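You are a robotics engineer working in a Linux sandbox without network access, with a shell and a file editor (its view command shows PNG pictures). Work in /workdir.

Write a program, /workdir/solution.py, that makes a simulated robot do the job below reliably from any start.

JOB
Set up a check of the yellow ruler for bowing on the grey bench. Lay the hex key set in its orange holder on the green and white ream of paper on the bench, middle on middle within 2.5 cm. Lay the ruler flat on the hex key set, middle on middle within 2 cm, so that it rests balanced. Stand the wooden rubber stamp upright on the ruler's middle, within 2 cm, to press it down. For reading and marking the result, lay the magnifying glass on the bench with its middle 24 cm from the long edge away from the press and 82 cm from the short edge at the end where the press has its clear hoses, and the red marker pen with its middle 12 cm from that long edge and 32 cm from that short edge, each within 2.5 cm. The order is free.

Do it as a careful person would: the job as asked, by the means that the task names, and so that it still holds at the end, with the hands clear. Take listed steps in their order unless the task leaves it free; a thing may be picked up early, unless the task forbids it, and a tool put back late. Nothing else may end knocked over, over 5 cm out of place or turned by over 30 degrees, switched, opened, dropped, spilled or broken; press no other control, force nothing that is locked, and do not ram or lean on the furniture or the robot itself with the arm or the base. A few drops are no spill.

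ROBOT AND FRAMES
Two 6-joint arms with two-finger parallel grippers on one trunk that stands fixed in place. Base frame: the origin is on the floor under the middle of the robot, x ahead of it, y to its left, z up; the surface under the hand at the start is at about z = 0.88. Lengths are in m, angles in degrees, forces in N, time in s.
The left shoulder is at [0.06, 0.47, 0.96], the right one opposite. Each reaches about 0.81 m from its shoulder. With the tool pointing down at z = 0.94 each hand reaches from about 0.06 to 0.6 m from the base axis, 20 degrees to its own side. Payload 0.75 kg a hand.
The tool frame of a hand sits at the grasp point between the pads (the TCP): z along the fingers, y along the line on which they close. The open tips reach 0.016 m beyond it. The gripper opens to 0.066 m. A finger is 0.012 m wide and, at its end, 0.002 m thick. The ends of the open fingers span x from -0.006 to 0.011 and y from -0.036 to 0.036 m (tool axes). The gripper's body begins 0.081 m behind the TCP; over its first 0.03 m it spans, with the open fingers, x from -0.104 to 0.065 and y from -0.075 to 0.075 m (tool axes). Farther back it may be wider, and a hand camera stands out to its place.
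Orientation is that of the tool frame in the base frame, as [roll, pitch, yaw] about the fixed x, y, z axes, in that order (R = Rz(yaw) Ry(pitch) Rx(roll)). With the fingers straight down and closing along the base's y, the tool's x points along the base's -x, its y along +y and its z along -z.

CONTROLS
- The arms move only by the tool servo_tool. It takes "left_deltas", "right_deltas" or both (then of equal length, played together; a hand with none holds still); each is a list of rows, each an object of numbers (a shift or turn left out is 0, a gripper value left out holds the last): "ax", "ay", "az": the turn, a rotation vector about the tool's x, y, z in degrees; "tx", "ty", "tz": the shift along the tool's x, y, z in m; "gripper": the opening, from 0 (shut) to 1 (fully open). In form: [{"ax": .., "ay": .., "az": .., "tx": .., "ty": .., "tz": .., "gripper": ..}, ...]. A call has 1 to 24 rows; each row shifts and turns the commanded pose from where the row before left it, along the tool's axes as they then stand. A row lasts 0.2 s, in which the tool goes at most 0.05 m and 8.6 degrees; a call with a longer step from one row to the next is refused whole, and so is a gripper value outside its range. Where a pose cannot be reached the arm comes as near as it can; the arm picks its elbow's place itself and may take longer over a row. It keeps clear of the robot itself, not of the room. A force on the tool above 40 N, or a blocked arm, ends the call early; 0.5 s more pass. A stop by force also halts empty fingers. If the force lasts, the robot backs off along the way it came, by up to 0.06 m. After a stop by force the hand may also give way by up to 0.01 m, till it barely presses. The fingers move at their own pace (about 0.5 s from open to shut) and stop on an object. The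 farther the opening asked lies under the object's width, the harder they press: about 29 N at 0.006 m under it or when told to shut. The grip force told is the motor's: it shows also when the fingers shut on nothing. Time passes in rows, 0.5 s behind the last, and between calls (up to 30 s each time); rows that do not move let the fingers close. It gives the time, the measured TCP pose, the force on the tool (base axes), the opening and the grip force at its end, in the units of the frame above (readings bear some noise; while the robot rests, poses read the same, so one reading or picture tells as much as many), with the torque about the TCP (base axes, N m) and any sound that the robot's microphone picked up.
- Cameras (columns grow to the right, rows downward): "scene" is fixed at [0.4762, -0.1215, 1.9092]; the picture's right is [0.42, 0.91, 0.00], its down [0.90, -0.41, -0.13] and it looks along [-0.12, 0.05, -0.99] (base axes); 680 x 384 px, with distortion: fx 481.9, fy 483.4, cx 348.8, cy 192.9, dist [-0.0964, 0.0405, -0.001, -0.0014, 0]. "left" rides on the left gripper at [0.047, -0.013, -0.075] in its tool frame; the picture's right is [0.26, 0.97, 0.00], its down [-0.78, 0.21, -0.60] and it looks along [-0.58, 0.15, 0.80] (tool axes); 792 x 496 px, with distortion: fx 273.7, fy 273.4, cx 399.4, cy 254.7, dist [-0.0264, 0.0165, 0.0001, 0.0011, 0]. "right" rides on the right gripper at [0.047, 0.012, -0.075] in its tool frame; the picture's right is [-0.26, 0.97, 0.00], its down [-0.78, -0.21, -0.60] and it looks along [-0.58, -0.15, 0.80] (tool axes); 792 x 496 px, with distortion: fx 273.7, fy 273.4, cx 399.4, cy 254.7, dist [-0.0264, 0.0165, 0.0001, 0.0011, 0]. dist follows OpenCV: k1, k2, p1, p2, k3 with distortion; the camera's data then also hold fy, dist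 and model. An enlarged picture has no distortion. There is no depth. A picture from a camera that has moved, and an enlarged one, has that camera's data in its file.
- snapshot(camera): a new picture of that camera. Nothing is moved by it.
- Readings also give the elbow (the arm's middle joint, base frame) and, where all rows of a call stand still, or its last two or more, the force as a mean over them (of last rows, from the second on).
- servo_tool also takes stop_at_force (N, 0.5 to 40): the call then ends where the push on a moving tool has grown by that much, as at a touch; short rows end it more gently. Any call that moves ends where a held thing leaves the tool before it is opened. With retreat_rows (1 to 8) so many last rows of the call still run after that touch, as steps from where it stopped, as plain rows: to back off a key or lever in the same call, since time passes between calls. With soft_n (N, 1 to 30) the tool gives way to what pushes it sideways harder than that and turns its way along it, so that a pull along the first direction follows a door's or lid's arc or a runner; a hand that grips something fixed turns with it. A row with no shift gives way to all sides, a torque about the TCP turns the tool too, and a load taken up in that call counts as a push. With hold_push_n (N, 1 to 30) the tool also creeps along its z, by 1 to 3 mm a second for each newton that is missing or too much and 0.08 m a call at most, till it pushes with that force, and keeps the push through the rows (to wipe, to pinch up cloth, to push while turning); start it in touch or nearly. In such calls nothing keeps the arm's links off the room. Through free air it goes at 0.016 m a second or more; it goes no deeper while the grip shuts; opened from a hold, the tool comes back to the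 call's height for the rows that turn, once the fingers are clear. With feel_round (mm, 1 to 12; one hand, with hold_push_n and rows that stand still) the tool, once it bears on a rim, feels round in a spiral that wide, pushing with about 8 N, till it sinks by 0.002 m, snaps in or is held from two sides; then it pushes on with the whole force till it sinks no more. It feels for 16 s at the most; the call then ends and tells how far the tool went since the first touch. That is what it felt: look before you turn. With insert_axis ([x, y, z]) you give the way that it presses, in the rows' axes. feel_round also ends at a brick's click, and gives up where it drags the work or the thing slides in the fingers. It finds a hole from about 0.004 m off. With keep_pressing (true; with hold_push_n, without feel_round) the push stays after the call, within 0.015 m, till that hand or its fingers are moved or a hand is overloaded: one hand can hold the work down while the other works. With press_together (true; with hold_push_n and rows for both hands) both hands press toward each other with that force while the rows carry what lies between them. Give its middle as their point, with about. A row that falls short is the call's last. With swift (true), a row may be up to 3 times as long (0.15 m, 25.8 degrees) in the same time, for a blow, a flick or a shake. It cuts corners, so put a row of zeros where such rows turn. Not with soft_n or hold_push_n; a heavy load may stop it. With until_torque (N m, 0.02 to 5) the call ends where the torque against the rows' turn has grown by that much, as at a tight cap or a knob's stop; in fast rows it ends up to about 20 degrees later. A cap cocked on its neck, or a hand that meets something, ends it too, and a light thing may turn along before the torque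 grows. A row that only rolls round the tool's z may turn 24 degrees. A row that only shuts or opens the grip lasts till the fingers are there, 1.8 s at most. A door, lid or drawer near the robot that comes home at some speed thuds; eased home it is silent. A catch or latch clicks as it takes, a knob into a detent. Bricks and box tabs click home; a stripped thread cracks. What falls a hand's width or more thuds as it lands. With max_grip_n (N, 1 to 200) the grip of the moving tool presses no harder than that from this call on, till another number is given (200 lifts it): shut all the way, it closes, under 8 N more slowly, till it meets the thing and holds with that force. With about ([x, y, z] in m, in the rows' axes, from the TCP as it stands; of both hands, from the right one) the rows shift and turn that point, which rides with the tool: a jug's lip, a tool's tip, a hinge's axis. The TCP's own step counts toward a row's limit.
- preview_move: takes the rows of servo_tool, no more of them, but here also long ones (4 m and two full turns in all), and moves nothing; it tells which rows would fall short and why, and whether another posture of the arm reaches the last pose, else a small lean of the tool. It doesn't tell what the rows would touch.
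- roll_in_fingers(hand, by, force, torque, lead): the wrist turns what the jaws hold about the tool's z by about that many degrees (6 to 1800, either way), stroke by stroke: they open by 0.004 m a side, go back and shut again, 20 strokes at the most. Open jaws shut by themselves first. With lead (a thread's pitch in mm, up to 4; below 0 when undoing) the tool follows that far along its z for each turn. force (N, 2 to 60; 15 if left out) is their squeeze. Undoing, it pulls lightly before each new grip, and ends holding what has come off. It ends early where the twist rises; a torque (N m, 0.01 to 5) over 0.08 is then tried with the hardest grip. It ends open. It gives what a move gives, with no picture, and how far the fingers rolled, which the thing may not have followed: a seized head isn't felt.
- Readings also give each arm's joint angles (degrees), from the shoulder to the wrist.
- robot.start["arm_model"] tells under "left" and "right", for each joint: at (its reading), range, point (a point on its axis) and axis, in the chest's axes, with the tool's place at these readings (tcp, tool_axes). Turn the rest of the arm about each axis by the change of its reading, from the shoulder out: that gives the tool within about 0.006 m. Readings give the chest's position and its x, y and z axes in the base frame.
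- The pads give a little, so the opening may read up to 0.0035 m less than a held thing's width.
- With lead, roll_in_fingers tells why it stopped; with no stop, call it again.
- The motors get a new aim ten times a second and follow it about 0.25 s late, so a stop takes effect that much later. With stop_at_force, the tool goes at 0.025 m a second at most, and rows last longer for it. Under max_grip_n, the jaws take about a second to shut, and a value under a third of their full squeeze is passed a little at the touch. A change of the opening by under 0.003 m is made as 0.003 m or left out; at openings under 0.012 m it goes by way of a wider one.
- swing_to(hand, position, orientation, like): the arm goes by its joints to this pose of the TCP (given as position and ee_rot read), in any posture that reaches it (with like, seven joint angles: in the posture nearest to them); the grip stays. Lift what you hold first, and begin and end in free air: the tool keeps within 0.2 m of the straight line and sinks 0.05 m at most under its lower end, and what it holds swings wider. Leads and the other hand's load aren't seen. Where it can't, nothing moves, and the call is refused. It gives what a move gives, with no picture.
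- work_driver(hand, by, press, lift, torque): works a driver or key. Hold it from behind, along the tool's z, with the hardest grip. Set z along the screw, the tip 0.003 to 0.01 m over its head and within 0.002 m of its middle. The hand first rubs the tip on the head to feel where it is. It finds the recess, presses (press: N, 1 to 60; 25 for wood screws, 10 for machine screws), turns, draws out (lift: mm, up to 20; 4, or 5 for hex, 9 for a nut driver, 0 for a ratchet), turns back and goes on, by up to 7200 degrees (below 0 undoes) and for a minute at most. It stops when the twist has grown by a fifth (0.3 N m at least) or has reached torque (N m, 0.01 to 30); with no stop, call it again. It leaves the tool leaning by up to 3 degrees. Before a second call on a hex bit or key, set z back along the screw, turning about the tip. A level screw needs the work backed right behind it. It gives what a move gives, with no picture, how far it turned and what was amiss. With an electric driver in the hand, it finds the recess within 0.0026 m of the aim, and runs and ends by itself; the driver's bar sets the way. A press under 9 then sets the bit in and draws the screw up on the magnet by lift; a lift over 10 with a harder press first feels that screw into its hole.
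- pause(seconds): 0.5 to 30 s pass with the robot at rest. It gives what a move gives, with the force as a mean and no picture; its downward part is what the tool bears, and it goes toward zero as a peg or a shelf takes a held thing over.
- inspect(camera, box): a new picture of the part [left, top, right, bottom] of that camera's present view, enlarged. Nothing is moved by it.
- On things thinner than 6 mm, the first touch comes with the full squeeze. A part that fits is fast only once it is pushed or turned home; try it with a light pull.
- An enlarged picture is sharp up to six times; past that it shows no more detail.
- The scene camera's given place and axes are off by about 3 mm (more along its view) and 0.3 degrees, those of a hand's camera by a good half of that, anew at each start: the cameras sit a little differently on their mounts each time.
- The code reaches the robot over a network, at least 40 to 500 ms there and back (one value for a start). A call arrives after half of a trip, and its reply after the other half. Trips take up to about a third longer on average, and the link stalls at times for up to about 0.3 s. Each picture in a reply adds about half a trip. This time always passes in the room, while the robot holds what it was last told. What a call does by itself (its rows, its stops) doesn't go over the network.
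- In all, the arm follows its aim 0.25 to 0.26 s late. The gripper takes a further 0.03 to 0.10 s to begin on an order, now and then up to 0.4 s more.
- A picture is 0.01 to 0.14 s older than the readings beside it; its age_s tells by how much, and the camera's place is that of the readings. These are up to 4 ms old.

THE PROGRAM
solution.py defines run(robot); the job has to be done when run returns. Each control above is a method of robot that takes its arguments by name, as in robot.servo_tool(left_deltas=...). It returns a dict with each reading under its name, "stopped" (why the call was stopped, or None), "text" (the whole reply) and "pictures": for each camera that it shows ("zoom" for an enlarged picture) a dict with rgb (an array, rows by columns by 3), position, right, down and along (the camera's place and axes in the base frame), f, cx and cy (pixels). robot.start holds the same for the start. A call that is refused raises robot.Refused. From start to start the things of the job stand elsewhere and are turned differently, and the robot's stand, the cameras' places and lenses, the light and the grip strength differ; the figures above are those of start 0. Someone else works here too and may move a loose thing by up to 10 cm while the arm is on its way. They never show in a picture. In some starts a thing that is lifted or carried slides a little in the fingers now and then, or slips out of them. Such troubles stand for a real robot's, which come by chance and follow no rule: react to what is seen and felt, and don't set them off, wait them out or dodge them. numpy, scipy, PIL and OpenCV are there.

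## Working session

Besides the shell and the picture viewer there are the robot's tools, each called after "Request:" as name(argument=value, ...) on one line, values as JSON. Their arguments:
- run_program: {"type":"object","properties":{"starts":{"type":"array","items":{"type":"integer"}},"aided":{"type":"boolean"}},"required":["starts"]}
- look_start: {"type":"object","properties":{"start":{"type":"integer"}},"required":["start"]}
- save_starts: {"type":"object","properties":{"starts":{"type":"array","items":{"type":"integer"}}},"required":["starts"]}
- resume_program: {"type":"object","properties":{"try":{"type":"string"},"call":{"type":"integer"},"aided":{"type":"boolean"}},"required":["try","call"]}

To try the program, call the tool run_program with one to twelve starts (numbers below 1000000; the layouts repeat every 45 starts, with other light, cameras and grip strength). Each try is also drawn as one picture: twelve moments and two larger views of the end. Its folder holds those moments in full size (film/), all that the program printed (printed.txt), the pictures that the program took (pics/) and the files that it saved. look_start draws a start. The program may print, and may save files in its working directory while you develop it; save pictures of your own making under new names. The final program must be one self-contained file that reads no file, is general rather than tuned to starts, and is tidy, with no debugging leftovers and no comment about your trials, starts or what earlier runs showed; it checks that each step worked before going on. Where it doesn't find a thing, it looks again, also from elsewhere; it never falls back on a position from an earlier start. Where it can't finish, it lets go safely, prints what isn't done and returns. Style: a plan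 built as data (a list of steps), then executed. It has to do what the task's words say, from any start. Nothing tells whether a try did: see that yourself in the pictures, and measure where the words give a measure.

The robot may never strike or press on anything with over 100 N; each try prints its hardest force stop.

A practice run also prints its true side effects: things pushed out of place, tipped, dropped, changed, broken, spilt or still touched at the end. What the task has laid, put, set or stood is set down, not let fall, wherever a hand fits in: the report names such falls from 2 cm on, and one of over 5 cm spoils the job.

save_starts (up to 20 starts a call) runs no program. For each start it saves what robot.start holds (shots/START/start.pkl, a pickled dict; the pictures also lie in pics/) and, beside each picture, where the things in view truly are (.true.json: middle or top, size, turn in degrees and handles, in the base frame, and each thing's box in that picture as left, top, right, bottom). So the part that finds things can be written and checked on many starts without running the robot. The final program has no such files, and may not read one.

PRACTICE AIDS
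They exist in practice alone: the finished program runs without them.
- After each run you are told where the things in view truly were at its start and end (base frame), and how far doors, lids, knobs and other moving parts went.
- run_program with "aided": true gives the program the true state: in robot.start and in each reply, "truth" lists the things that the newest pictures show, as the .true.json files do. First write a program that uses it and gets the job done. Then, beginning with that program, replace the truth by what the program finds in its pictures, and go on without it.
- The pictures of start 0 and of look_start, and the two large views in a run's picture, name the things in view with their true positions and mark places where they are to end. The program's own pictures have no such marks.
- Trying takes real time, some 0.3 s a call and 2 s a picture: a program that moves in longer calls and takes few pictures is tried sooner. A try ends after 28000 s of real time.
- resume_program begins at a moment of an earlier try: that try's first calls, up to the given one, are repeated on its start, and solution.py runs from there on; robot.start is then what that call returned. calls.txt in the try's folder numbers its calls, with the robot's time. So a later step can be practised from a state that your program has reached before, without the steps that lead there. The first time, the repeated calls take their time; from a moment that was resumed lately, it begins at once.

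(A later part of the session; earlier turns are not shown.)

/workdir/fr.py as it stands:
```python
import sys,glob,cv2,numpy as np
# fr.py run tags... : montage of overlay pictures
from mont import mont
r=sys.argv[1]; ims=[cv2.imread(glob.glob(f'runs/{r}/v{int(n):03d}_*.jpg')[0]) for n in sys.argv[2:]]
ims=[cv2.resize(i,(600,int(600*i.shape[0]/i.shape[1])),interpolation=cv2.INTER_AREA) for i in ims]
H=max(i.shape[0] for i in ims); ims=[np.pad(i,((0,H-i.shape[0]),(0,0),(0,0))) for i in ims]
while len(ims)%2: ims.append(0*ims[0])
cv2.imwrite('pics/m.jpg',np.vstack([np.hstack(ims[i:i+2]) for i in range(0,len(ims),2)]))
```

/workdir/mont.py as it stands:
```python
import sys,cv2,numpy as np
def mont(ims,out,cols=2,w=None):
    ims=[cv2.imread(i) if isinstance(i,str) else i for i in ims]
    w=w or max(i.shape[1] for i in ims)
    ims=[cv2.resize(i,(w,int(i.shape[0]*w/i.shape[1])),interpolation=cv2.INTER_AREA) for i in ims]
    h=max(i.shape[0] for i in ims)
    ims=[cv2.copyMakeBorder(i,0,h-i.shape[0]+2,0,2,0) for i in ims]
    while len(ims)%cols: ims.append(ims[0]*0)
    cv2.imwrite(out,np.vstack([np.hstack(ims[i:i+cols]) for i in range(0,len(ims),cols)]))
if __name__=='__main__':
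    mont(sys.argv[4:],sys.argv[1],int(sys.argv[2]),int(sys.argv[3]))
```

```bash
cd /workdir && sed -n 318,362p runs/052_start338/dev.txt | cut -c1-230; python3 fr.py 052_start338 74 75 76 77 78 79 80 81 82; sed -n 400,440p runs/052_start338/calls.txt | tr '\n' ';'
```

```text
[379 t435]     settled in 1 [ 0.1  0.1  0.2  0.1 -0.   0.1] trim [0. 0. 0. 0. 0. 0.]
[380 t436]     grip 0.0 -> 29.6 f 33.0 moved [-0.2  0.1 -0.9 -0.1  0.1 -0.2]
[382 t443]   travelled left off [-1.6 -1.2 17.   0.1 -0.1 -0.2] q [-29.  30.  53.   5.  60. -10.]
[384 t443]     check v71 {'rea': 0.99, 'mar': 0.97, 'rul': 0.0, 'mag': 0.99}
[385 t443]   look v72 reach 20 share 0.90 moved [-0.8  0.5 -0.6  0.1 -0.2 -0.1] sd [0.6 1.  0.9 0.1 0.2 0.1] grey [158. 158. 158.]
[385 t443]     shares {'rea': 0.93, 'rul': 0.69} target moved [-0.2  0.5  0.2]
[385 t443]     load v73 share 0.9519230769230769 change in tool axes [-0.1  0.  -1.2 -0.1 -0.9  0.2] width 29.6
[386 t445]       line [3.1 0.9 0. ] off [-0.5 -0.   0.5  0.1 -0.1 -0.2]
[386 t445]     settled in 1 [-0.5 -0.   0.5  0.1 -0.1 -0.2] trim [0. 0. 0. 0. 0. 0.]
[387 t446]       line [ 0.2  0.  -8.1] off [-1.   0.2 -1.8 -0.  -0.   0. ]
[388 t447]       line [ 1.2 -0.2 -6.3] off [-0.2  0.3 -2.2 -0.1 -0.   0. ]
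[389 t448]       line [ 0.4 -0.3 -5.9] off [-0.   0.4 -2.7  0.1  0.1 -0.1]
[390 t448]   look v74 reach 20 share 0.79 moved [-0.2  0.1 -0.1 -0.  -0.1 -0. ] sd [0.5 0.8 0.7 0.1 0.2 0.1] grey [154. 154. 153.]
[390 t448]     shares {'rea': 0.95, 'rul': 0.68} target moved [ 0.2 -0.5  0.1]
[390 t448]     load v75 share 0.9134615384615384 change in tool axes [ 0.  -0.  -0.1 -0.  -0.3  0.1] width 29.6
[391 t450]       line [ 0.6 -1.   0. ] off [-0.7  0.2 -0.2  0.1 -0.2 -0.2]
[391 t450]     settled in 1 [-0.7  0.2 -0.2  0.1 -0.2 -0.2] trim [0. 0. 0. 0. 0. 0.]
[392 t451]       line [ 0.7 -0.2 -3.1] off [-0.2 -0.4 -1.7  0.  -0.  -0.3]
[393 t452]       line [0.2 0.4 0. ] off [-0.2 -0.5 -0.3 -0.1 -0.  -0.3]
[393 t452]     settled in 1 [-0.2 -0.5 -0.3 -0.1 -0.  -0.3] trim [0. 0. 0. 0. 0. 0.]
[398 t457]     touch z [ 6.   0.7  1.5  0.2 -0.2 -0.1] xy [ 0.8 -1.1]
[400 t459]     grip 43.0 -> 42.6 f 0.0 moved [-0.1 -0.4  1.  -0.1  0.1 -0. ]
[401 t461]       line [ 0.1  0.3 36. ] off [-0.2  0.2  1.9 -0.  -0.1  0.2]
[403 t470]   travelled left off [-0.3  0.8 -0.1  0.1 -0.   0. ] q [-78. -31. 108.   1. 104. -12.]
[432 t492]   travelled left off [ 0.2  1.2  0.6  0.1 -0.1 -0.3] q [-48.  19.  58.  -3. 113. -28.]
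[433 t492]   look v76 reach 20 share 0.92 moved [ 0.9 -0.9 -0.6 -0.   0.   0. ] sd [1.1 1.3 1.4 0.2 0.2 0.1] grey [179. 179. 179.]
[434 t504]   travelled left off [ 0.4 -0.4 -1.2 -0.2 -0.2  0.1] q [-78. -31. 108.   1. 104. -12.]
[435 t505] survey v77  rea:0.614,0.182,0.880,-3 hex:0.613,0.181,0.932,-13 mar:0.443,0.240,0.880,-93 rul:0.614,0.177,0.961,-73 mag:0.560,-0.257,0.880,48 rub:0.742,0.180,0.933,-11RP[-178.  -73.]
[435 t505]    miss {'hex': 1, 'mar': 4, 'rul': 4, 'rub': 128, 'mag': 6}
[435 t505] >>> Trouble: no way was found to go on.
[476 t536]   travelled left off [-0.4  1.3  0.1 -0.  -0.  -0.2] q [-48.  18.  59.  -3. 113. -28.]
[477 t536]   look v78 reach 20 share 0.91 moved [ 0.  -0.1 -0.1  0.  -0.   0.1] sd [0.9 1.1 1.1 0.2 0.2 0.1] grey [179. 179. 179.]
[478 t544]   travelled left off [ 0.5  0.  -0.5  0.2  0.   0.2] q [-78. -31. 108.   1. 104. -12.]
[479 t544] survey v79  rea:0.613,0.182,0.880,-3 hex:0.613,0.181,0.932,-13 mar:0.443,0.240,0.880,-93 rul:0.614,0.177,0.961,-73 mag:0.560,-0.257,0.880,48 rub:0.682,0.175,0.932,-119
[479 t544]    miss {'hex': 1, 'mar': 4, 'rul': 4, 'rub': 67, 'mag': 6}
[479 t544] MOVE rubber stamp left cost 1.1 lean 52 up 1 roll 0 s -0 to [ 614.2  176.9 1002.5] yaw -103
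[479 t544] >>> The left hand carries the rubber stamp.
[480 t546]     grip 53.0 -> 52.4 f 0.1 moved [-0.8 -0.9  0.1 -0.2  0.3  0. ]
[482 t556]   travelled left off [ 0.4  0.1  5.4  0.1 -0.  -0.1] q [-24.  36.  54.  -7.  39.   5.]
[484 t556]     check v80 {'rea': 0.99, 'hex': 0.67, 'mar': 0.96, 'rul': 0.07, 'mag': 0.99}
[485 t556]   look v81 reach 23 share 0.40 moved [ 0.8  0.5 -0.5  0.1 -0.1 -0. ] sd [1.4 1.2 1.3 0.2 0.2 0.3] grey [144. 144. 145.]
[485 t556] >>> Trouble: the rubber stamp is not where it was.
[487 t566]   travelled left off [ 1.   0.5 -0.1  0.3  0.   0. ] q [-78. -31. 108.   1. 104. -12.]
[532 t567] survey v82  rea:0.614,0.182,0.880,-3 hex:0.613,0.181,0.932,-13 mar:0.443,0.240,0.880,-93 rul:0.614,0.177,0.961,-73 mag:0.560,-0.257,0.880,48 rub:0.615,0.175,0.963,98
[532 t567]    miss {'hex': 1, 'mar': 4, 'rul': 4, 'rub': 2, 'mag': 6}
400 458.9 s servo_tool;401 460.7 s servo_tool;402 466.2 s servo_tool;403 469.8 s servo_tool;404 470.6 s swing_to;405 470.7 s snapshot;406 470.9 s inspect;407 471.1 s inspect;408 471.4 s inspect;409 471.8 s inspect;410 472.3 s inspect;411 472.6 s inspect;412 473.3 s inspect;413 473.8 s inspect;414 474.3 s inspect;415 475.4 s inspect;416 476.1 s inspect;417 476.7 s inspect;418 477.5 s inspect;419 478.6 s inspect;420 479.1 s inspect;421 479.9 s inspect;422 481.0 s inspect;423 481.5 s inspect;424 482.0 s inspect;425 482.9 s inspect;426 483.6 s inspect;427 484.3 s inspect;428 484.8 s inspect;429 485.6 s inspect;430 486.1 s inspect;431 486.5 s inspect;432 491.7 s servo_tool;433 491.8 s snapshot;434 504.4 s servo_tool;435 505.3 s swing_to;436 511.8 s snapshot;437 511.9 s inspect;438 512.1 s inspect;439 512.5 s inspect;440 512.8 s inspect;
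```

View /workdir/pics/m.jpg

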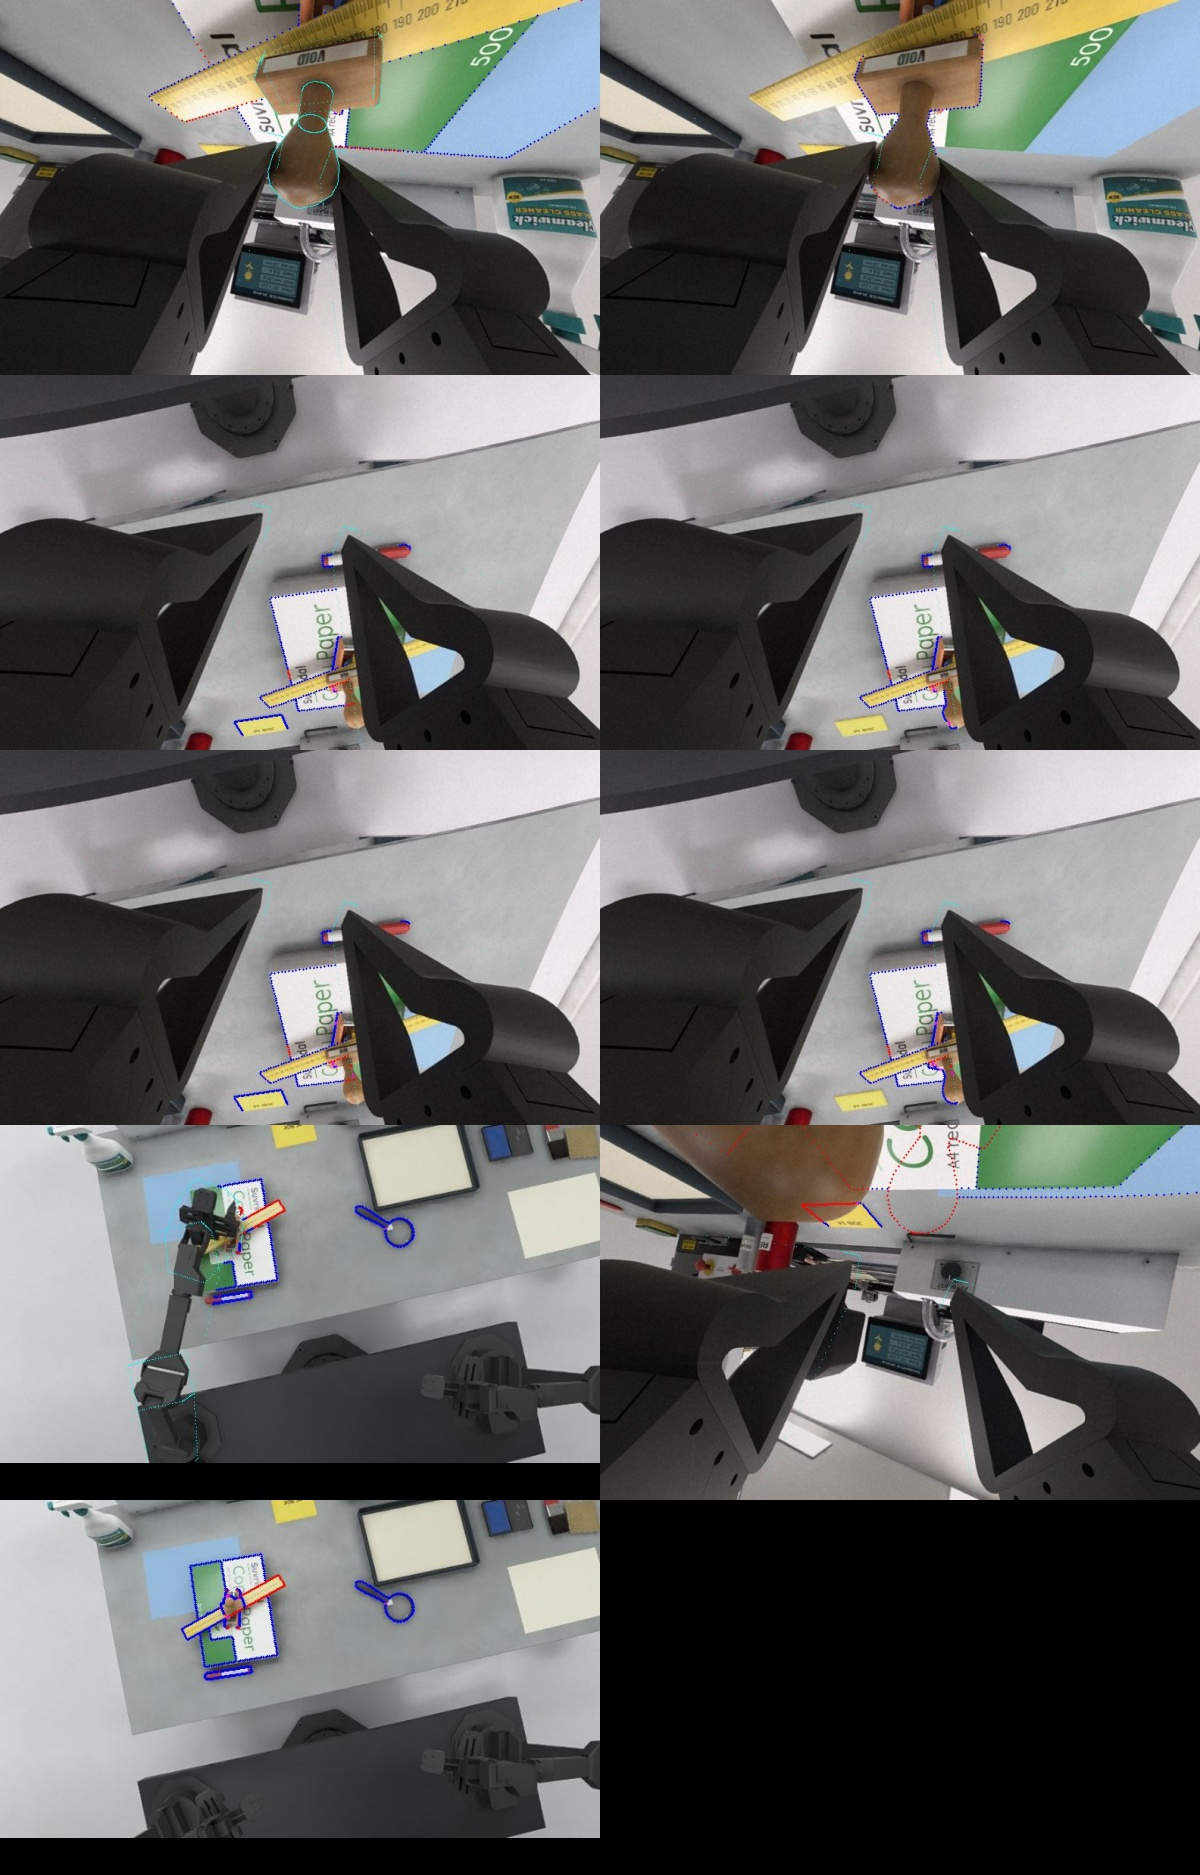

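```bash
cd /workdir && cat src/d_scene.py; cat t_upd.py
```

```text
# --------------------------------------------------------------------------------------- scene

CELL = 0.0025
MAP_X, MAP_Y = np.arange(0.05, 1.0, CELL), np.arange(-0.95, 0.9, CELL)
MAP = grid(MAP_X, MAP_Y, [BENCH_Z]).reshape(len(MAP_X), len(MAP_Y), 3)
SEARCH_BOUNDS = np.array([(-1, 0, -0.2), (0, 1, 0.9)])
CLUTTER_HEIGHT = 0.032
POOR_MATCH, FAIR_MATCH, GOOD_MATCH = 0.38, 0.56, 0.82
RESTS_ON = {RULER: (REAM, HEX), STAMP: (REAM, RULER)}
LOOSE_SPREAD = np.diag([0.005, 0.005, 0.008, 0.1, 0.1, 0.05]) ** 2


def resting_spread(shift, turn):
    """Covariance of a thing that may have slid and turned on its support."""
    return np.diag([shift, shift, 0, 0, 0, turn]) ** 2


def first_line(across, along, change):
    """Slope and offset of the first straight ridge in the change (a row for each place across)."""
    peaks = (change > np.maximum(0.04, 0.12 * change.max(0))) & (change == cv2.dilate(change, np.ones((9, 1))))
    slope, offset = grid(np.arange(-0.025, 0.025, 0.0005), across).T[..., None]
    misses = across[peaks.argmax(0)] - slope * (along - along.mean()) - offset
    best = (np.exp(-(misses / 0.0015) ** 2) - 0.7 * (misses < -0.003)).sum(1).argmax()
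    line = np.r_[slope[best], offset[best] - slope[best] * along.mean()]
    for width in (0.002, 0.001, 0.001):
        rows = (change * (np.abs(across[:, None] - np.polyval(line, along)) < 0.004)).argmax(0)
        weights = peaks[rows, np.arange(len(along))] * np.where(change.max(0) < 0.6, 1, 0.2) + 0.01
        misses = across[rows] - np.polyval(line, along)
        line = np.polyfit(along, across[rows], 1, w=weights / (1 + (misses / width) ** 2))
    return line


def find_edge(view, things, outward, places, span, lighter):
    """The first line beyond the things and their shadows, going outward over the places, at which the bench's grey
    gives way to another grey (with lighter: to a clearly lighter one) along most of the span.  Returns its outward
    normal's angle and its distance, or None."""
    along = np.arange(*span, 0.004)

    def steps(angle, across, half):
        points = (grid(across, along, [BENCH_Z]) @ turn_about(2, angle).T).reshape(len(across), len(along), 3)
        tones, inside = view.tones_at(points)
        for thing in things:
            beyond = across > thing.pose[:3, 3] @ turn_about(2, angle)[:, 0]
            inside &= (thing.distance(points) > 0.025) & beyond[:, None]
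        tones = np.array([cv2.blur(tone * gain, (5, 1)) for tone, gain in zip(tones, (2, 2, 1))])
        inner, outer = tones[:, :-2 * half], tones[:, 2 * half:]
        grey = (np.abs(inner[:2]).max(0) < 0.14) & (np.abs(inner[2]) < 0.4) & (np.abs(outer[:2]).max(0) < 0.4)
        if lighter:
            grey &= (outer[2] > inner[2]) & (np.abs(outer[:2]).max(0) < 0.2)
        return across[half:-half], np.linalg.norm(outer - inner, axis=0) * grey, inside[:-2 * half] & inside[2 * half:]

    lines = []
    for angle in outward + DEG * np.arange(-6, 6.1, 0.5):
        across, change, shown = steps(angle, np.arange(*places, CELL), 2)
        lines += [(np.percentile(row[seen], 40), np.minimum(row[seen], 0.15).sum(), angle, place)
                  for row, seen, place in zip(change, shown, across) if seen.sum() > 25]
    lines = np.array([line[1:] for line in lines if line[0] > (0.08 if lighter else 0.045)])
    if not len(lines):
        return None
    halfway = lines[:, 2] + (outward - lines[:, 1]) * np.mean(span)
    lines = lines[halfway < halfway.min() + 0.025]
    _, angle, distance = lines[lines[:, 0].argmax()]
    across, change, shown = steps(angle, distance + np.arange(-0.02, 0.014, 0.0005), 4)
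    usable = shown.all(0) & (change.max(0) > 0.045)
    if usable.sum() < 15:
        return None
    slope, distance = first_line(across, along[usable], change[:, usable])
    return angle - np.arctan(slope), distance


def templates(shape, rest, yaw):
    """Per tint, a map of the thing from above: plus just inside its outline, minus just outside."""
    half = int(np.linalg.norm(shape.size) / 2 / CELL) + 6
    masks = {}
    for part in shape.seen:
        cells = (part.corners @ (turn_about(2, yaw) @ rest).T)[:, 1::-1] / CELL + half
        cells = (cells * 16).round().astype(np.int32)
        mask = masks.setdefault(part.tint, np.zeros((2 * half + 1, 2 * half + 1), np.uint8))
        cv2.fillPoly(mask, [cv2.convexHull(cells)], 1, shift=4)
    maps = {}
    for tint, mask in masks.items():
        inner = mask - cv2.erode(mask, np.ones((5, 5)))
        outer = cv2.dilate(mask, np.ones((9, 9))) - cv2.dilate(mask, np.ones((3, 3)))
        maps[tint] = (inner / inner.sum() - outer / outer.sum()).astype(np.float32) / len(masks)
    return maps


class Scene:
    """What is known of the bench and of what lies on it."""

    def __init__(self, robot):
        self.robot = robot
        self.things, self.cards, self.clutter = {}, [], []
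        self.unsure = set()
        self.view = self.camera = self.long_edge = self.edges = None

    def look(self, blockers=()):
        """Where the bench comes out white, it is taken to be brighter still."""
        self.take_view(View(self.robot.snapshot(camera="scene")["pictures"]["scene"], blockers), "scene")
        if self.view.is_washed_out():
            self.view.grey *= 1.3

    def take_view(self, view, camera):
        view.balance(self.on_bench, self.others())
        self.view, self.camera = view, camera

    def on_bench(self, points):
        """Whether the points are well inside the bench's edges; till those are known, whether they lie ahead."""
        if self.edges is None:
            return (np.abs(points[..., :2] - (0.6, -0.15)) < (0.25, 0.5)).all(-1)
        return ((self.from_edges(points) > 0.01) & (self.from_edges(points) < (0.66, 1.5))).all(-1)

    def zoom(self, points):
        """An enlarged view round those points, with the colours taken over from the whole view."""
        if self.camera != "scene":
            return self.view
        pixels = self.view.project(points)[0]
        margin = 0.05 * self.view.focal[0] / (self.view.eye[2] - BENCH_Z)
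        low = np.clip(pixels.min(0) - margin, 0, self.view.size - 40)
        high = np.clip(pixels.max(0) + margin, low + 40, self.view.size)
        reply = self.robot.inspect(camera="scene", box=[int(v) for v in (*low, *high)])
        view = View(reply["pictures"]["zoom"], self.view.blockers)
        (near, shown), (far, also) = view.project(MAP[::2, ::2]), self.view.project(MAP[::2, ::2])
        ratios = (view.colours(near) + 1)[shown & also] / (self.view.colours(far) + 1)[shown & also]
        view.grey = self.view.grey * (np.median(ratios, 0) if len(ratios) else 1)
        return view

    def measure_bench(self):
        """The robot stands at the long edge away from the press, whose hoses are at the left end."""
        if self.edges is not None:
            return
        view, things = self.view, list(self.things.values())
        near = self.long_edge = self.long_edge or find_edge(view, things, np.pi, (-0.45, -0.1), (-0.4, 0.9), False)
        left = near and find_edge(view, things, near[0] - np.pi / 2, (0.25, 0.9), (near[1] - 0.6, near[1] - 0.02), True)
        if left and abs(near[0] - left[0] - np.pi / 2) < 2.5 * DEG:
            self.edges = np.array([(np.cos(angle), np.sin(angle), distance) for angle, distance in (near, left)])
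            view.balance(self.on_bench, self.others())
        elif left:
            self.long_edge = None

    def from_edges(self, points):
        """Distances from the long and from the short edge; till those are known, from the bounds of the search."""
        edges = SEARCH_BOUNDS if self.edges is None else self.edges
        return edges[:, 2] - points[..., :2] @ edges[:, :2].T

    def bench_place(self, from_long, from_short):
        return np.linalg.solve(self.edges[:, :2], self.edges[:, 2] - (from_long, from_short))

    def others(self, name=None):
        return [thing for key, thing in self.things.items() if key != name] + self.clutter

    def support_under(self, name, place):
        """Heights that the thing could rest at there, the likeliest first."""
        heights = [thing.top() for key, thing in self.things.items() if key in RESTS_ON.get(name, (REAM,))
                   and key != name and thing.distance(np.array([[*place[:2], thing.pose[2, 3]]]))[0] < 0.012]
        return sorted(heights, reverse=True) or [BENCH_Z]

    def guesses(self, name, rest):
        """Rough poses in that rest at which the thing's colours show in the whole view, the best first."""
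        shape = SHAPES[name]
        tones, inside = self.view.tones_at(MAP)
        on_bench = inside & (self.from_edges(MAP) > (-0.12 if name == RULER else -0.05, -0.05)).all(-1)
        fits = {part.tint: (TINTS[part.tint](*tones) * on_bench).astype(np.float32) for part in shape.seen}
        best, best_yaw = np.full(MAP.shape[:2], -1.0), np.zeros(MAP.shape[:2])
        for yaw in DEG * np.arange(0, 180 if name in (RULER, HEX) else 360, 4 if name == RULER else 10):
            score = sum(cv2.filter2D(fits[tint], -1, kernel, borderType=cv2.BORDER_CONSTANT)
                        for tint, kernel in templates(shape, rest, yaw).items())
            best_yaw[score > best], best = yaw, np.maximum(best, score)
        best[(self.from_edges(MAP) < -0.01).any(-1) | (self.from_edges(MAP)[..., 0] > 0.6)] = -1
        for _ in range(3):
            cell = np.unravel_index(best.argmax(), best.shape)
            if best[cell] < 0.12:
                return
            seen = pose_of(MAP[cell])
            supports = {self.support_under(name, self.view.at_height(seen, BENCH_Z + rise)[:3, 3])[0]
                        for rise in (0, 0.06, 0.1)}
            for support in sorted(supports, reverse=True):
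                middle = shape.lying_at(0, 0, 0, support, rest)[2, 3]
                x, y = self.view.at_height(seen, middle + (name == REAM) * shape.size[2] / 2)[:2, 3]
                yield shape.lying_at(x, y, best_yaw[cell], support, rest)
            best[np.linalg.norm(MAP - MAP[cell], axis=-1) < 0.05] = -1

    def tipped(self, name, pose):
        """The thing as it would rest on the others, somewhere along the line of sight through that pose.
        None if it would lie level."""
        above = set(self.lying_on(name) if name in self.things else ()) - set(RESTS_ON.get(name, ()))
        supports = [thing for key, thing in self.things.items() if key not in (name, *above)] + self.clutter
        for _ in range(3):
            thing = Thing(SHAPES[name], settled(SHAPES[name], pose, supports))
            if np.ptp(ground(thing.underside(), supports)) < 0.005:
                return None
            pose = self.view.at_height(pose_of(pose[:3, 3], thing.pose[:3, :3]), thing.pose[2, 3])
        return None if thing.is_level() else Thing(SHAPES[name], pose)

    def is_possible(self, name, thing):
        """Whether something bears the thing there, it doesn't reach into another, and it hasn't got under one."""
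        borne = np.isclose(self.support_under(name, thing.pose[:3, 3]), thing.bottom(), atol=0.005).any()
        above = self.lying_on(name) if name in self.things and name not in self.unsure else []
        skin = apply(thing.pose, thing.shape.skin)
        return ((borne or not thing.is_level()) and all(other.distance(skin).min() > -0.02 for other in self.clutter)
                and all(other.distance(skin).min() > -0.005
                        and (key in above or name in RESTS_ON.get(key, (REAM,)) or not other.lies_on(thing))
                        for key, other in self.things.items() if key != name and key not in self.unsure))

    def refine(self, name, pose):
        """Fits the thing in an enlarged view, lying level or tipped over an edge.  Level is likelier, unless that
        puts it under a stray thing.  Returns the share of its outline that agrees, and the thing."""
        shape, others = SHAPES[name], self.others(name)
        view = self.zoom(apply(pose, shape.corners))
        reach = int((0.025 if name == RULER else 0.012) * view.focal[0] / (view.eye[2] - BENCH_Z))
        if not Thing(shape, pose).is_level():
            pose = shape.levelled(pose, self.support_under(name, pose[:3, 3])[0])
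        fits = []
        for slide, turn in ([(0, turn) for turn in (0, 45, 90, 135)] if name == STAMP and pose[2, 2] > 0.9
                            else [(slide, 0) for slide in (0, 0.012, -0.012)]):
            if not fits or max(share for share, _ in fits) < 0.92:
                thing = Thing(shape, twisted(pose, np.r_[slide * pose[:2, 0], 0, 0, 0, turn * DEG]))
                fits.append((fit_thing(view, thing, others, resting_spread(0.02, 0.3), reach), thing))
        level = max(fits, key=lambda pair: pair[0])[1]
        raised = self.view.at_height(level.pose, max(level.pose[2, 3], BENCH_Z + 0.04))
        thing = name != REAM and self.tipped(name, raised)
        for _ in range(2):
            if thing:
                fit_thing(view, thing, others, resting_spread(0.02, 0.3), reach)
                thing = self.tipped(name, thing.pose)
        if thing:
            buried = any(other.lies_on(level) for key, other in self.things.items()
                         if key != name and name not in RESTS_ON.get(key, ()))
            share = fit_thing(view, thing, others, LOOSE_SPREAD / 4, reach // 2)
            fits.append((share + (0.03 if buried else -0.03), thing))
        return max([(0.0, None)] + [(share, thing) for share, thing in fits if self.is_possible(name, thing) and
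                                    apart(self.view.at_height(thing.pose, pose[2, 3]), pose) < 0.035],
                   key=lambda pair: pair[0])

    def confirm(self, name):
        """Looks for the thing where it was last, and forgets it if it isn't there.  Returns how well it shows."""
        if name not in self.things:
            return 0.0
        thing = self.things[name]
        if agreement(self.view, thing, self.others(name)) is None:
            share = float(name not in self.unsure)
        else:
            share, self.things[name] = self.refine(name, thing.pose)
        if share < (FAIR_MATCH if name in self.unsure else POOR_MATCH):
            del self.things[name]
        self.unsure.discard(name)
        return share

    def search(self, name, best=0.0):
        """Looks all over the view for a clearly better match than that.  Returns the best one's share."""
        poses = (pose for rest in SHAPES[name].rests for pose in self.guesses(name, rest))
        while best < GOOD_MATCH and (pose := next(poses, None)) is not None:
            share, thing = self.refine(name, pose)
            if share > max(best + 0.05, FAIR_MATCH) and self.is_in_view(name, thing):
                best, self.things[name] = share, thing
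        return best

    def is_in_view(self, name, thing):
        return self.view.shows(apply(thing.pose, thing.shape.skin), self.others(name))[1].mean() > 0.35

    def update(self, names):
        """Brings those things up to date.  Where one hides or bears another, it takes a second round."""
        for _ in range(2):
            shares = [self.confirm(name) for name in names]
            names = [name for name, share in zip(names, shares) if self.search(name, share) < GOOD_MATCH]

    def has_moved(self, name):
        """Whether the view should show the thing where it was, but doesn't, even when enlarged."""
        thing = self.things[name]
        share = agreement(self.view, thing, self.others(name))
        if share is None or share > 0.6 or self.view.is_washed_out():
            return False
        share, found = self.refine(name, thing.pose)
        return share < 0.4 or apart(found.pose, thing.pose) > 0.008

    def lying_on(self, name):
        return [key for key, thing in self.things.items()
                if key not in (name, REAM) and thing.lies_on(self.things[name])]

    def patches(self, view, tint, least_area):
        """The corners of the patches of that tint on the bench, apart from the things of the job."""
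        tones, inside = view.tones_at(MAP)
        hidden = np.zeros(inside.shape, np.uint8)
        for thing in self.things.values():
            hidden[::2, ::2] |= thing.entry(view.eye, MAP[::2, ::2].reshape(-1, 3)).reshape(hidden[::2, ::2].shape) < 1
        mask = (TINTS[tint](*tones) > 0.5) & inside & self.on_bench(MAP) & (cv2.dilate(hidden, np.ones((7, 7))) == 0)
        for border in cv2.findContours(mask.astype(np.uint8), cv2.RETR_EXTERNAL, cv2.CHAIN_APPROX_SIMPLE)[0]:
            hull = cv2.approxPolyDP(cv2.convexHull(border), 1.5, True)[:, 0]
            if cv2.contourArea(hull) * CELL ** 2 > least_area:
                yield MAP[hull[:, 1], hull[:, 0], :2]

    def find_clutter(self, view):
        """Dark things that aren't of the job, such as the tray, are in the way."""
        for corners in self.patches(view, "dark", 0.002):
            prism = np.vstack([np.c_[corners, np.full(len(corners), z)] for z in (-CLUTTER_HEIGHT, CLUTTER_HEIGHT)])
            self.clutter.append(Thing(Shape((0, 0, 0), [Solid(prism)]), pose_of(BENCH_Z * UP)))

    def find_cards(self):
        """The sides of the cards on the bench serve as landmarks for the hand cameras."""
        for tint in () if self.cards else ("blue", "yellow"):
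            for corners in self.patches(self.view, tint, 0.005):
                self.add_card(tint, corners)

    def add_card(self, tint, corners):
        (x, y), size, yaw = cv2.minAreaRect(corners.astype(np.float32))
        half, pose = np.array(size) / 2, pose_of((x, y, BENCH_Z), turn_about(2, yaw * DEG))
        signs = np.array([(-1, -1), (1, -1), (1, 1), (-1, 1), (-1, -1)])
        view = self.zoom(apply(pose, np.c_[signs * half, np.zeros(5)]))
        for first, second in zip(signs, signs[1:]):
            side = Thing(Shape((*size, 0), [], [Patch(np.array([first, second]) * half, 0.0005, tint)]), pose)
            if fit_thing(view, side, self.others(), resting_spread(0.005, 0.03), 12) > 0.8:
                self.cards.append(side)

from t_tip import *
import re
def pic_of(run,call):
    """number of the scene picture of the survey that ended at that call"""
    c=[l.split() for l in open(f'runs/{run}/calls.txt')]; 
    return c
def replay(run,vn,pn,set_=None,only=None):
    S=scene_at(run,vn,pn); r=S.refine
    def refine(n,p):
        s,t=r(n,p)
        if n in (only or SHAPES): print('   ',n[:3],desc(Thing(SHAPES[n],p)),'->',round(s,2),desc(t),int(S.last.focal[0]))
        return s,t
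    S.refine=refine
    for k,p in (set_ or {}).items(): S.things[k]=Thing(SHAPES[k],p); S.unsure.add(k)
    return S
def survey_at(run,vn,only=None):
    b=_pk.load(open(f'runs/{run}/b{vn:03d}.pkl','rb'))
    pn=[int(f.split('/')[-1].split('_')[0]) for f in glob.glob(f'runs/{run}/pics/*scene.png') if int(cv2.imread(f).astype(int).sum())==b['sum']][0]
    S=replay(run,vn,pn,only=only); S.things={k:Thing(SHAPES[k],p) for k,p in b['things'].items()}; S.unsure=b['unsure']
    S.clutter=[Thing(Shape((0,0,0),[Solid(c)]),pose_of(BENCH_Z*UP)) for c in b['clutter']]; S.held=b['load']; return S
import pickle as _pk
if __name__=='__main__':
    run,vn=sys.argv[1].split(':'); only=[k for k in SHAPES if any(k.startswith(a) for a in sys.argv[2:])]
    S=survey_at(run,int(vn),only); S.update([k for k in SHAPES if k!=S.held])
    for k,t in S.things.items(): print(k[:3],desc(t))
    if only and only[0] in S.things: t=S.things[only[0]]; cv2.imwrite('pics/m.jpg',cv2.resize(draw(S.zoom(apply(t.pose,t.shape.corners)),list(S.things.values()),8,2),None,fx=.75,fy=.75,interpolation=cv2.INTER_AREA))
```

```bash
cd /workdir && cat src/c_vision.py; sed -n 1,210p src/b_things.py | grep -n "TINT\|tint" | head -30; ls runs/052_start338/pics | tail -130 | tr '\n' ' '; ls runs/052_start338/b*
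```

```text
# -------------------------------------------------------------------------------------- vision

def ramp(value, low, high):
    return np.clip((value - low) / (high - low), 0, 1)


# How well a colour fits a tint, from log(red / green), log(green / blue) and log(brightness),
# all taken against the bench's grey.
TINTS = {
    "yellow": lambda a, b, l: ramp(b, 0.2, 0.5) * ramp(a, -0.2, -0.08) * ramp(a / np.maximum(b, 0.1), 0.55, 0.35),
    "orange": lambda a, b, l: ramp(a, 0.08, 0.28) * ramp(b, 0.02, 0.14) * ramp(a / np.maximum(b, 0.1), 0.45, 0.7),
    "wood": lambda a, b, l: (ramp(a + b, 0.18, 0.48) * ramp(b, 0.06, 0.16) * ramp(a / np.maximum(b, 0.1), 0.25, 0.45)
                             * ramp(a / np.maximum(b, 0.1), 1.5, 1.05)),
    "red": lambda a, b, l: ramp(a, 0.2, 0.6) * ramp(b / np.maximum(a, 0.1), 0.55, 0.3),
    "green": lambda a, b, l: ramp(b - a, 0.14, 0.34) * ramp(a, -0.02, -0.1),
    "blue": lambda a, b, l: ramp(-a - b, 0.1, 0.24) * ramp(l, -0.3, -0.1),
    "white": lambda a, b, l: ramp(l, 0.1, 0.3) * ramp(np.abs(a) + np.abs(b), 0.28, 0.16),
    "dark": lambda a, b, l: ramp(l, -0.45, -0.85) * ramp(np.abs(a) + np.abs(b), 0.45, 0.25),
}
# Mixes of red, green and blue, one of which falls sharply at a tint's border.
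CONTRASTS = {"yellow": [(0.5, 0.5, -1)], "orange": [(1, -0.4, -0.6)], "wood": [(1, 0, -1), (0, -0.5, 0)],
             "red": [(1, -0.5, -0.5)], "green": [(-0.7, 0.6, -0.5)], "blue": [(-0.6, 0.1, 1)],
             "white": [(0.3, 0.4, 0.3)], "dark": [(-0.3, -0.4, -0.3)]}
# The colourless tints are also known by a step in log(brightness) against what lies just outside.
LIGHT_STEPS = {"white": 0.08, "dark": -0.22}


class View:
    """A picture with its camera.  blockers are things that may hide others in it."""

    def __init__(self, picture, blockers=()):
        self.image = picture["rgb"].astype(np.float32)
        self.focal = np.array([picture["f"], picture.get("fy", picture["f"])])
        self.centre = np.array([picture["cx"], picture["cy"]])
        self.lens = np.asarray(picture.get("dist", np.zeros(5)), float)
        axes = np.c_[picture["right"], picture["down"], picture["along"]]
        self.pose = pose_of(picture["position"], Rotation.from_matrix(axes).as_matrix())
        self.size = np.array(self.image.shape[1::-1])
        self.blockers, self.grey = list(blockers), np.full(3, 160.0)

    @property
    def eye(self):
        return self.pose[:3, 3]

    def project(self, points):
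        """Pixels of the points, and whether they lie in the picture."""
        local = (points - self.eye) @ self.pose[:3, :3]
        x, y = (local[..., k] / np.maximum(local[..., 2], 1e-4) for k in (0, 1))
        k1, k2, p1, p2 = self.lens[:4]
        r2 = x * x + y * y
        gain = 1 + k1 * r2 + k2 * r2 * r2
        pixels = self.centre + self.focal * np.stack([x * gain + 2 * p1 * x * y + p2 * (r2 + 2 * x * x),
                                                      y * gain + 2 * p2 * x * y + p1 * (r2 + 2 * y * y)], -1)
        inside = (local[..., 2] > 0.01) & (r2 < 3) & ((pixels > 1) & (pixels < self.size - 2)).all(-1)
        return pixels, inside

    def at_height(self, pose, height):
        """The pose moved along its line of sight to that height."""
        ray = pose[:3, 3] - self.eye
        return shifted(pose, ray * (height - pose[2, 3]) / ray[2])

    def colours(self, pixels):
        """Colours at a 2-d array of pixels."""
        pixels = np.clip(pixels, -9, 9999).astype(np.float32)
        return cv2.remap(self.image, pixels[..., 0], pixels[..., 1], cv2.INTER_LINEAR, borderMode=cv2.BORDER_REPLICATE)

    def shows(self, points, things=()):
        """Pixels of the points, and whether nothing known keeps them from being seen."""
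        pixels, seen = self.project(points)
        for thing in (*self.blockers, *things):
            seen[seen] = thing.entry(self.eye, points[seen]) > 0.999
        return pixels, seen

    def balance(self, on_bench, things):
        """Takes the bench's grey from the colourless pixels that should show the bare bench."""
        pixels = grid(np.linspace(0.02, 0.98, 56), np.linspace(0.02, 0.98, 36)) * self.size
        rays = np.c_[(pixels - self.centre) / self.focal, np.ones(len(pixels))] @ self.pose[:3, :3].T
        points = self.eye + rays * (BENCH_Z - self.eye[2]) / np.minimum(rays[:, 2:], -0.01)
        pixels, seen = self.shows(points[on_bench(points) & (rays[:, 2] < -0.2)], things)
        if seen.sum() >= 20:
            colours = self.colours(pixels[seen][None])[0]
            colours = colours[(np.ptp(np.log(colours + 6), axis=1) < 0.25) & (colours.mean(1) > 60)]
            if len(colours) >= 10:
                level = np.log(colours.mean(1))
                self.grey = np.median(colours[np.abs(level - np.sort(level)[int(0.4 * len(level))]) < 0.12], 0)

    def is_washed_out(self):
        """Whether it is so bright that the bench, and the lighter things with it, come out nearly white."""
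        return self.grey.mean() > 238

    def tones(self, colours):
        logs = np.log((colours + 6) / (self.grey + 6))
        return logs[..., 0] - logs[..., 1], logs[..., 1] - logs[..., 2], logs.mean(-1)

    def tones_at(self, points):
        """Tones at a 2-d array of points, and whether those can be seen."""
        pixels, seen = self.shows(points)
        return np.array(self.tones(self.colours(pixels))), seen


def outline_points(view, thing, part, others, spacing):
    """Visible points on the part's outline, their pixels, and the outward direction in the picture.
    An edge gets the fewer points the more it is seen end-on."""
    rotation = thing.pose[:3, :3]
    eye = (view.eye - thing.pose[:3, 3]) @ rotation
    start, end, outward = part.outline(eye)
    lengths, distances = np.linalg.norm(end - start, axis=1), np.linalg.norm((start - eye, end - eye), axis=2).min(0)
    aslant = np.linalg.norm(np.cross(end - start, start - eye), axis=1) / (lengths * distances)
    counts = np.maximum(1, lengths * np.minimum(1.5 * aslant, 1) // spacing).astype(int) * (aslant > 0.15)
    edge = np.repeat(np.arange(len(counts)), counts)
    share = (np.arange(len(edge)) - (np.cumsum(counts) - counts)[edge] + 0.5) / counts[edge]
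    points = apply(thing.pose, start[edge] + share[:, None] * (end - start)[edge])
    along, outward = (end - start)[edge] @ rotation.T, outward[edge] @ rotation.T
    normal = np.cross(along, points - view.eye)
    normal *= (np.sign((normal * outward).sum(1)) / np.linalg.norm(normal, axis=1))[:, None]
    pixels, seen = view.shows(points + 0.0008 * normal, others)
    if isinstance(part, Solid):
        seen[seen] = np.isinf(thing.entry(view.eye, (points + 0.0008 * normal)[seen], but=part))
    points, along = points[seen], along[seen] / np.linalg.norm(along[seen], axis=1)[:, None]
    pixels = view.project(points)[0]
    tangent = view.project(points + 1e-4 * along)[0] - pixels
    across = tangent[:, ::-1] * (1, -1) / np.maximum(np.linalg.norm(tangent, axis=1), 1e-9)[:, None]
    across *= np.sign(((view.project(points + 1e-4 * normal[seen])[0] - pixels) * across).sum(1))[:, None]
    return points, pixels, across


def border_offsets(view, tint, pixels, across, reach):
    """How many pixels farther out the tint's border truly lies (nan where there is none)."""
    steps = np.arange(-reach - 4, reach + 5)
    colours = view.colours(pixels[:, None] + steps[:, None] * across[:, None])
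    redness, yellowness, light = view.tones(colours)
    fit = TINTS[tint](redness, yellowness, light)
    inner = np.maximum(fit[:, 1:-7], np.maximum(fit[:, 2:-6], fit[:, 3:-5]))
    outer = np.minimum(fit[:, 5:-3], np.minimum(fit[:, 6:-2], fit[:, 7:-1]))
    border = (inner > 0.5) & (inner - outer > 0.45)
    if tint in LIGHT_STEPS:
        step = light[:, 2:-6] - light[:, 6:-2]
        border |= ((step / LIGHT_STEPS[tint] > 1)
                   & (TINTS[tint](redness[:, 2:-6], yellowness[:, 2:-6], light[:, 2:-6] + step) > 0.5))
    value = colours / view.grey @ np.array(CONTRASTS[tint], np.float32).T
    fall = (value[:, :-2] - value[:, 2:]).max(-1)
    before, slope, after = fall[:, 2:-4], fall[:, 3:-3], fall[:, 4:-2]
    border &= (slope >= before) & (slope >= after) & (slope > 0.02)
    score = border * np.sqrt(np.abs(slope)) / (1 + (1.5 * steps[4:-4] / reach) ** 2)
    rows, best = np.arange(len(pixels)), score.argmax(1)
    before, slope, after = before[rows, best], slope[rows, best], after[rows, best]
    offsets = best - reach + 0.5 * (after - before) / np.maximum(2 * slope - before - after, 1e-6)
    found = pixels + offsets[:, None] * across
    return np.where(border[rows, best] & ((found > 2) & (found < view.size - 3)).all(1), offsets, np.nan)


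def match_outline(view, thing, others, reach):
    """Points on the thing's outline, their offsets in pixels, and the offsets' gradients in space."""
    spacing = np.clip(np.linalg.norm(thing.shape.size) / 60, 0.002, 0.005)
    found = [(np.zeros((0, 3)), np.zeros(0), np.zeros((0, 3)))]
    for part in thing.shape.seen:
        points, pixels, across = outline_points(view, thing, part, others, spacing)
        if len(points):
            gradient = np.stack([((view.project(points + 1e-4 * axis)[0] - pixels) * across).sum(1) / 1e-4
                                 for axis in np.eye(3)], 1)
            found.append((points, border_offsets(view, part.tint, pixels, across, reach), gradient))
    return [np.concatenate(column) for column in zip(*found)]


def fit_twist(matches, pivot, spread, moved, reach):
    """The twist about the pivot that best explains the matches, given its prior covariance (spread)
    and the twist already made.  Returns it with its information matrix."""
    points, offsets, gradient = (column[np.isfinite(matches[1])] for column in matches)
    rows = np.c_[gradient, np.cross(points - pivot, gradient)]
    noise = np.hypot(0.7, 0.0005 * np.linalg.norm(gradient, axis=1))
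    twist = np.zeros(6)
    for width in np.geomspace(max(reach / 2, 1.5), max(reach / 8, 1.0), 5):
        weight = 0.1 / noise ** 2 / (1 + ((offsets - rows @ twist) / np.maximum(width, 1.5 * noise)) ** 2) ** 2
        information = rows.T @ (weight[:, None] * rows)
        pull = rows.T @ (weight * (offsets + rows @ moved))
        twist = spread @ np.linalg.solve(np.eye(6) + information @ spread, pull) - moved
    return twist, information


def agreement(view, thing, others):
    """The share of the thing's outline that shows where it should, with extra weight on its ends or sides,
    whichever are worse.  None if too little of it is in view."""
    points, offsets, gradient = match_outline(view, thing, others, 8)
    if len(points) < 15:
        return None
    scale = np.linalg.norm(gradient, axis=1)
    agree = np.abs(np.nan_to_num(offsets, nan=99)) < 3 * np.hypot(0.7, 0.0005 * scale)
    facing = (gradient @ thing.pose[:3, :2] / scale[:, None]).T ** 2
    return (agree.mean() + min([agree.mean()] + [row @ agree / row.sum() for row in facing if row.sum() > 3])) / 2


def faces_the_other_way(view, holder):
    """Whether the view shows the key holder's plain orange back where its keys should be, or the reverse."""
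    side = np.sign((view.eye - holder.pose[:3, 3]) @ holder.pose[:3, 2])
    spots = grid(np.linspace(-0.02, 0.02, 9), np.linspace(-0.008, 0.008, 5), [side * holder.shape.size[2] / 2])
    tones, seen = view.tones_at(apply(holder.pose, spots)[None])
    return seen.sum() > 10 and ((TINTS["orange"](*tones)[seen] > 0.5).mean() > 0.8) == (side > 0)


def shows_its_back(view, ruler, others):
    """Whether the view shows the ruler from close by, with no line of marks along it."""
    spots = grid(np.linspace(-0.15, 0.15, 500), np.linspace(-0.013, 0.013, 44), [ruler.shape.size[2] / 2])
    spots = apply(ruler.pose, spots).reshape(500, 44, 3)
    pixels, seen = view.shows(spots, others)
    seen &= np.linalg.norm(spots - view.eye, axis=-1) < 0.16
    light = cv2.blur(view.tones(view.colours(pixels))[2], (2, 2))
    marks = cv2.morphologyEx(light, cv2.MORPH_BLACKHAT, np.ones((9, 9)))
    return seen.sum(0).min() > 40 and np.ptp((marks * seen).sum(0) / seen.sum(0)) < 0.03


def narrowing(reach):
    return [max(4, int(reach * 0.6 ** k)) for k in range(int(np.log(max(reach, 5) / 4) / 0.5) + 3)]


def fit_thing(view, thing, others, spread, reach):
    """Moves the thing onto its outline in the view, searching so many pixels far.  Returns the agreement."""
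    moved = np.zeros(6)
    for width in narrowing(reach):
        twist, _ = fit_twist(match_outline(view, thing, others, width), thing.pose[:3, 3], spread, moved, width)
        thing.pose, moved = twisted(thing.pose, twist), moved + twist
    return agreement(view, thing, others) or 0.0


def fit_camera(view, things, spread, reach):
    """Moves the view's camera, and the blockers that ride with it, till the things lie on their outlines.
    Returns the information matrix of its pose and the share of the outlines that were found."""
    moved = np.zeros(6)
    for width in narrowing(reach):
        found = [match_outline(view, thing, [other for other in things if other is not thing], width)
                 for thing in things]
        points, offsets, gradient = [np.concatenate(column) for column in zip(*found)]
        twist, information = fit_twist((points, offsets, -gradient), view.eye, spread, moved, width)
        change = twisted(view.pose, twist) @ inverse(view.pose)
        view.pose, moved = change @ view.pose, moved + twist
        view.blockers = [Thing(blocker.shape, change @ blocker.pose) for blocker in view.blockers]
    return information, np.isfinite(offsets).sum() / max(len(offsets), 40)
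7:    def __init__(self, corners, tint=None):
9:        self.tint, self.corners = tint, corners[hull.vertices]
42:    def __init__(self, border, height, tint):
43:        self.tint, self.corners = tint, np.c_[border, np.full(len(border), height)]
51:def block(x, y, z, tint=None):
52:    return Solid(grid(x, y, z), tint)
55:def turned(axis, profile, tint, centre=(0, 0, 0), sides=16, squash=1.0):
60:    return Solid(np.roll(np.vstack(rings), axis, 1) + centre, tint)
69:        self.seen = [part for part in (*solids, *patches) if part.tint]
205:def fingers(sections, opening, margin=0.0, tint=None):
210:    return [Solid(corners, tint), Solid(corners * (1, -1, 1), tint)]
496_zoom.json 496_zoom.png 497_zoom.json 497_zoom.png 498_zoom.json 498_zoom.png 499_zoom.json 499_zoom.png 500_zoom.json 500_zoom.png 501_zoom.json 501_zoom.png 502_zoom.json 502_zoom.png 503_zoom.json 503_zoom.png 504_zoom.json 504_zoom.png 505_zoom.json 505_zoom.png 506_zoom.json 506_zoom.png 507_zoom.json 507_zoom.png 508_zoom.json 508_zoom.png 509_zoom.json 509_zoom.png 510_zoom.json 510_zoom.png 511_zoom.json 511_zoom.png 512_zoom.json 512_zoom.png 514_left.json 514_left.png 521_scene.json 521_scene.png 522_zoom.json 522_zoom.png 523_left.json 523_left.png 527_scene.json 527_scene.png 528_zoom.json 528_zoom.png 529_zoom.json 529_zoom.png 530_zoom.json 530_zoom.png 531_zoom.json 531_zoom.png 532_zoom.json 532_zoom.png 533_zoom.json 533_zoom.png 534_zoom.json 534_zoom.png 535_zoom.json 535_zoom.png 536_zoom.json 536_zoom.png 537_zoom.json 537_zoom.png 538_zoom.json 538_zoom.png 539_zoom.json 539_zoom.png 540_zoom.json 540_zoom.png 541_zoom.json 541_zoom.png 542_zoom.json 542_zoom.png 543_zoom.json 543_zoom.png 544_zoom.json 544_zoom.png 545_zoom.json 545_zoom.png 546_zoom.json 546_zoom.png 547_zoom.json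 547_zoom.png 548_zoom.json 548_zoom.png 549_zoom.json 549_zoom.png 550_zoom.json 550_zoom.png 551_zoom.json 551_zoom.png 552_zoom.json 552_zoom.png 553_zoom.json 553_zoom.png 554_zoom.json 554_zoom.png 555_zoom.json 555_zoom.png 556_zoom.json 556_zoom.png 557_zoom.json 557_zoom.png 558_zoom.json 558_zoom.png 559_zoom.json 559_zoom.png 560_zoom.json 560_zoom.png 561_zoom.json 561_zoom.png 562_zoom.json 562_zoom.png 563_zoom.json 563_zoom.png 564_zoom.json 564_zoom.png 565_zoom.json 565_zoom.png 566_zoom.json 566_zoom.png 567_zoom.json 567_zoom.png 568_zoom.json 568_zoom.png 569_zoom.json 569_zoom.png 570_zoom.json 570_zoom.png runs/052_start338/b001.pkl
runs/052_start338/b008.pkl
runs/052_start338/b019.pkl
runs/052_start338/b030.pkl
runs/052_start338/b042.pkl
runs/052_start338/b054.pkl
runs/052_start338/b065.pkl
runs/052_start338/b077.pkl
runs/052_start338/b079.pkl
runs/052_start338/b082.pkl
```

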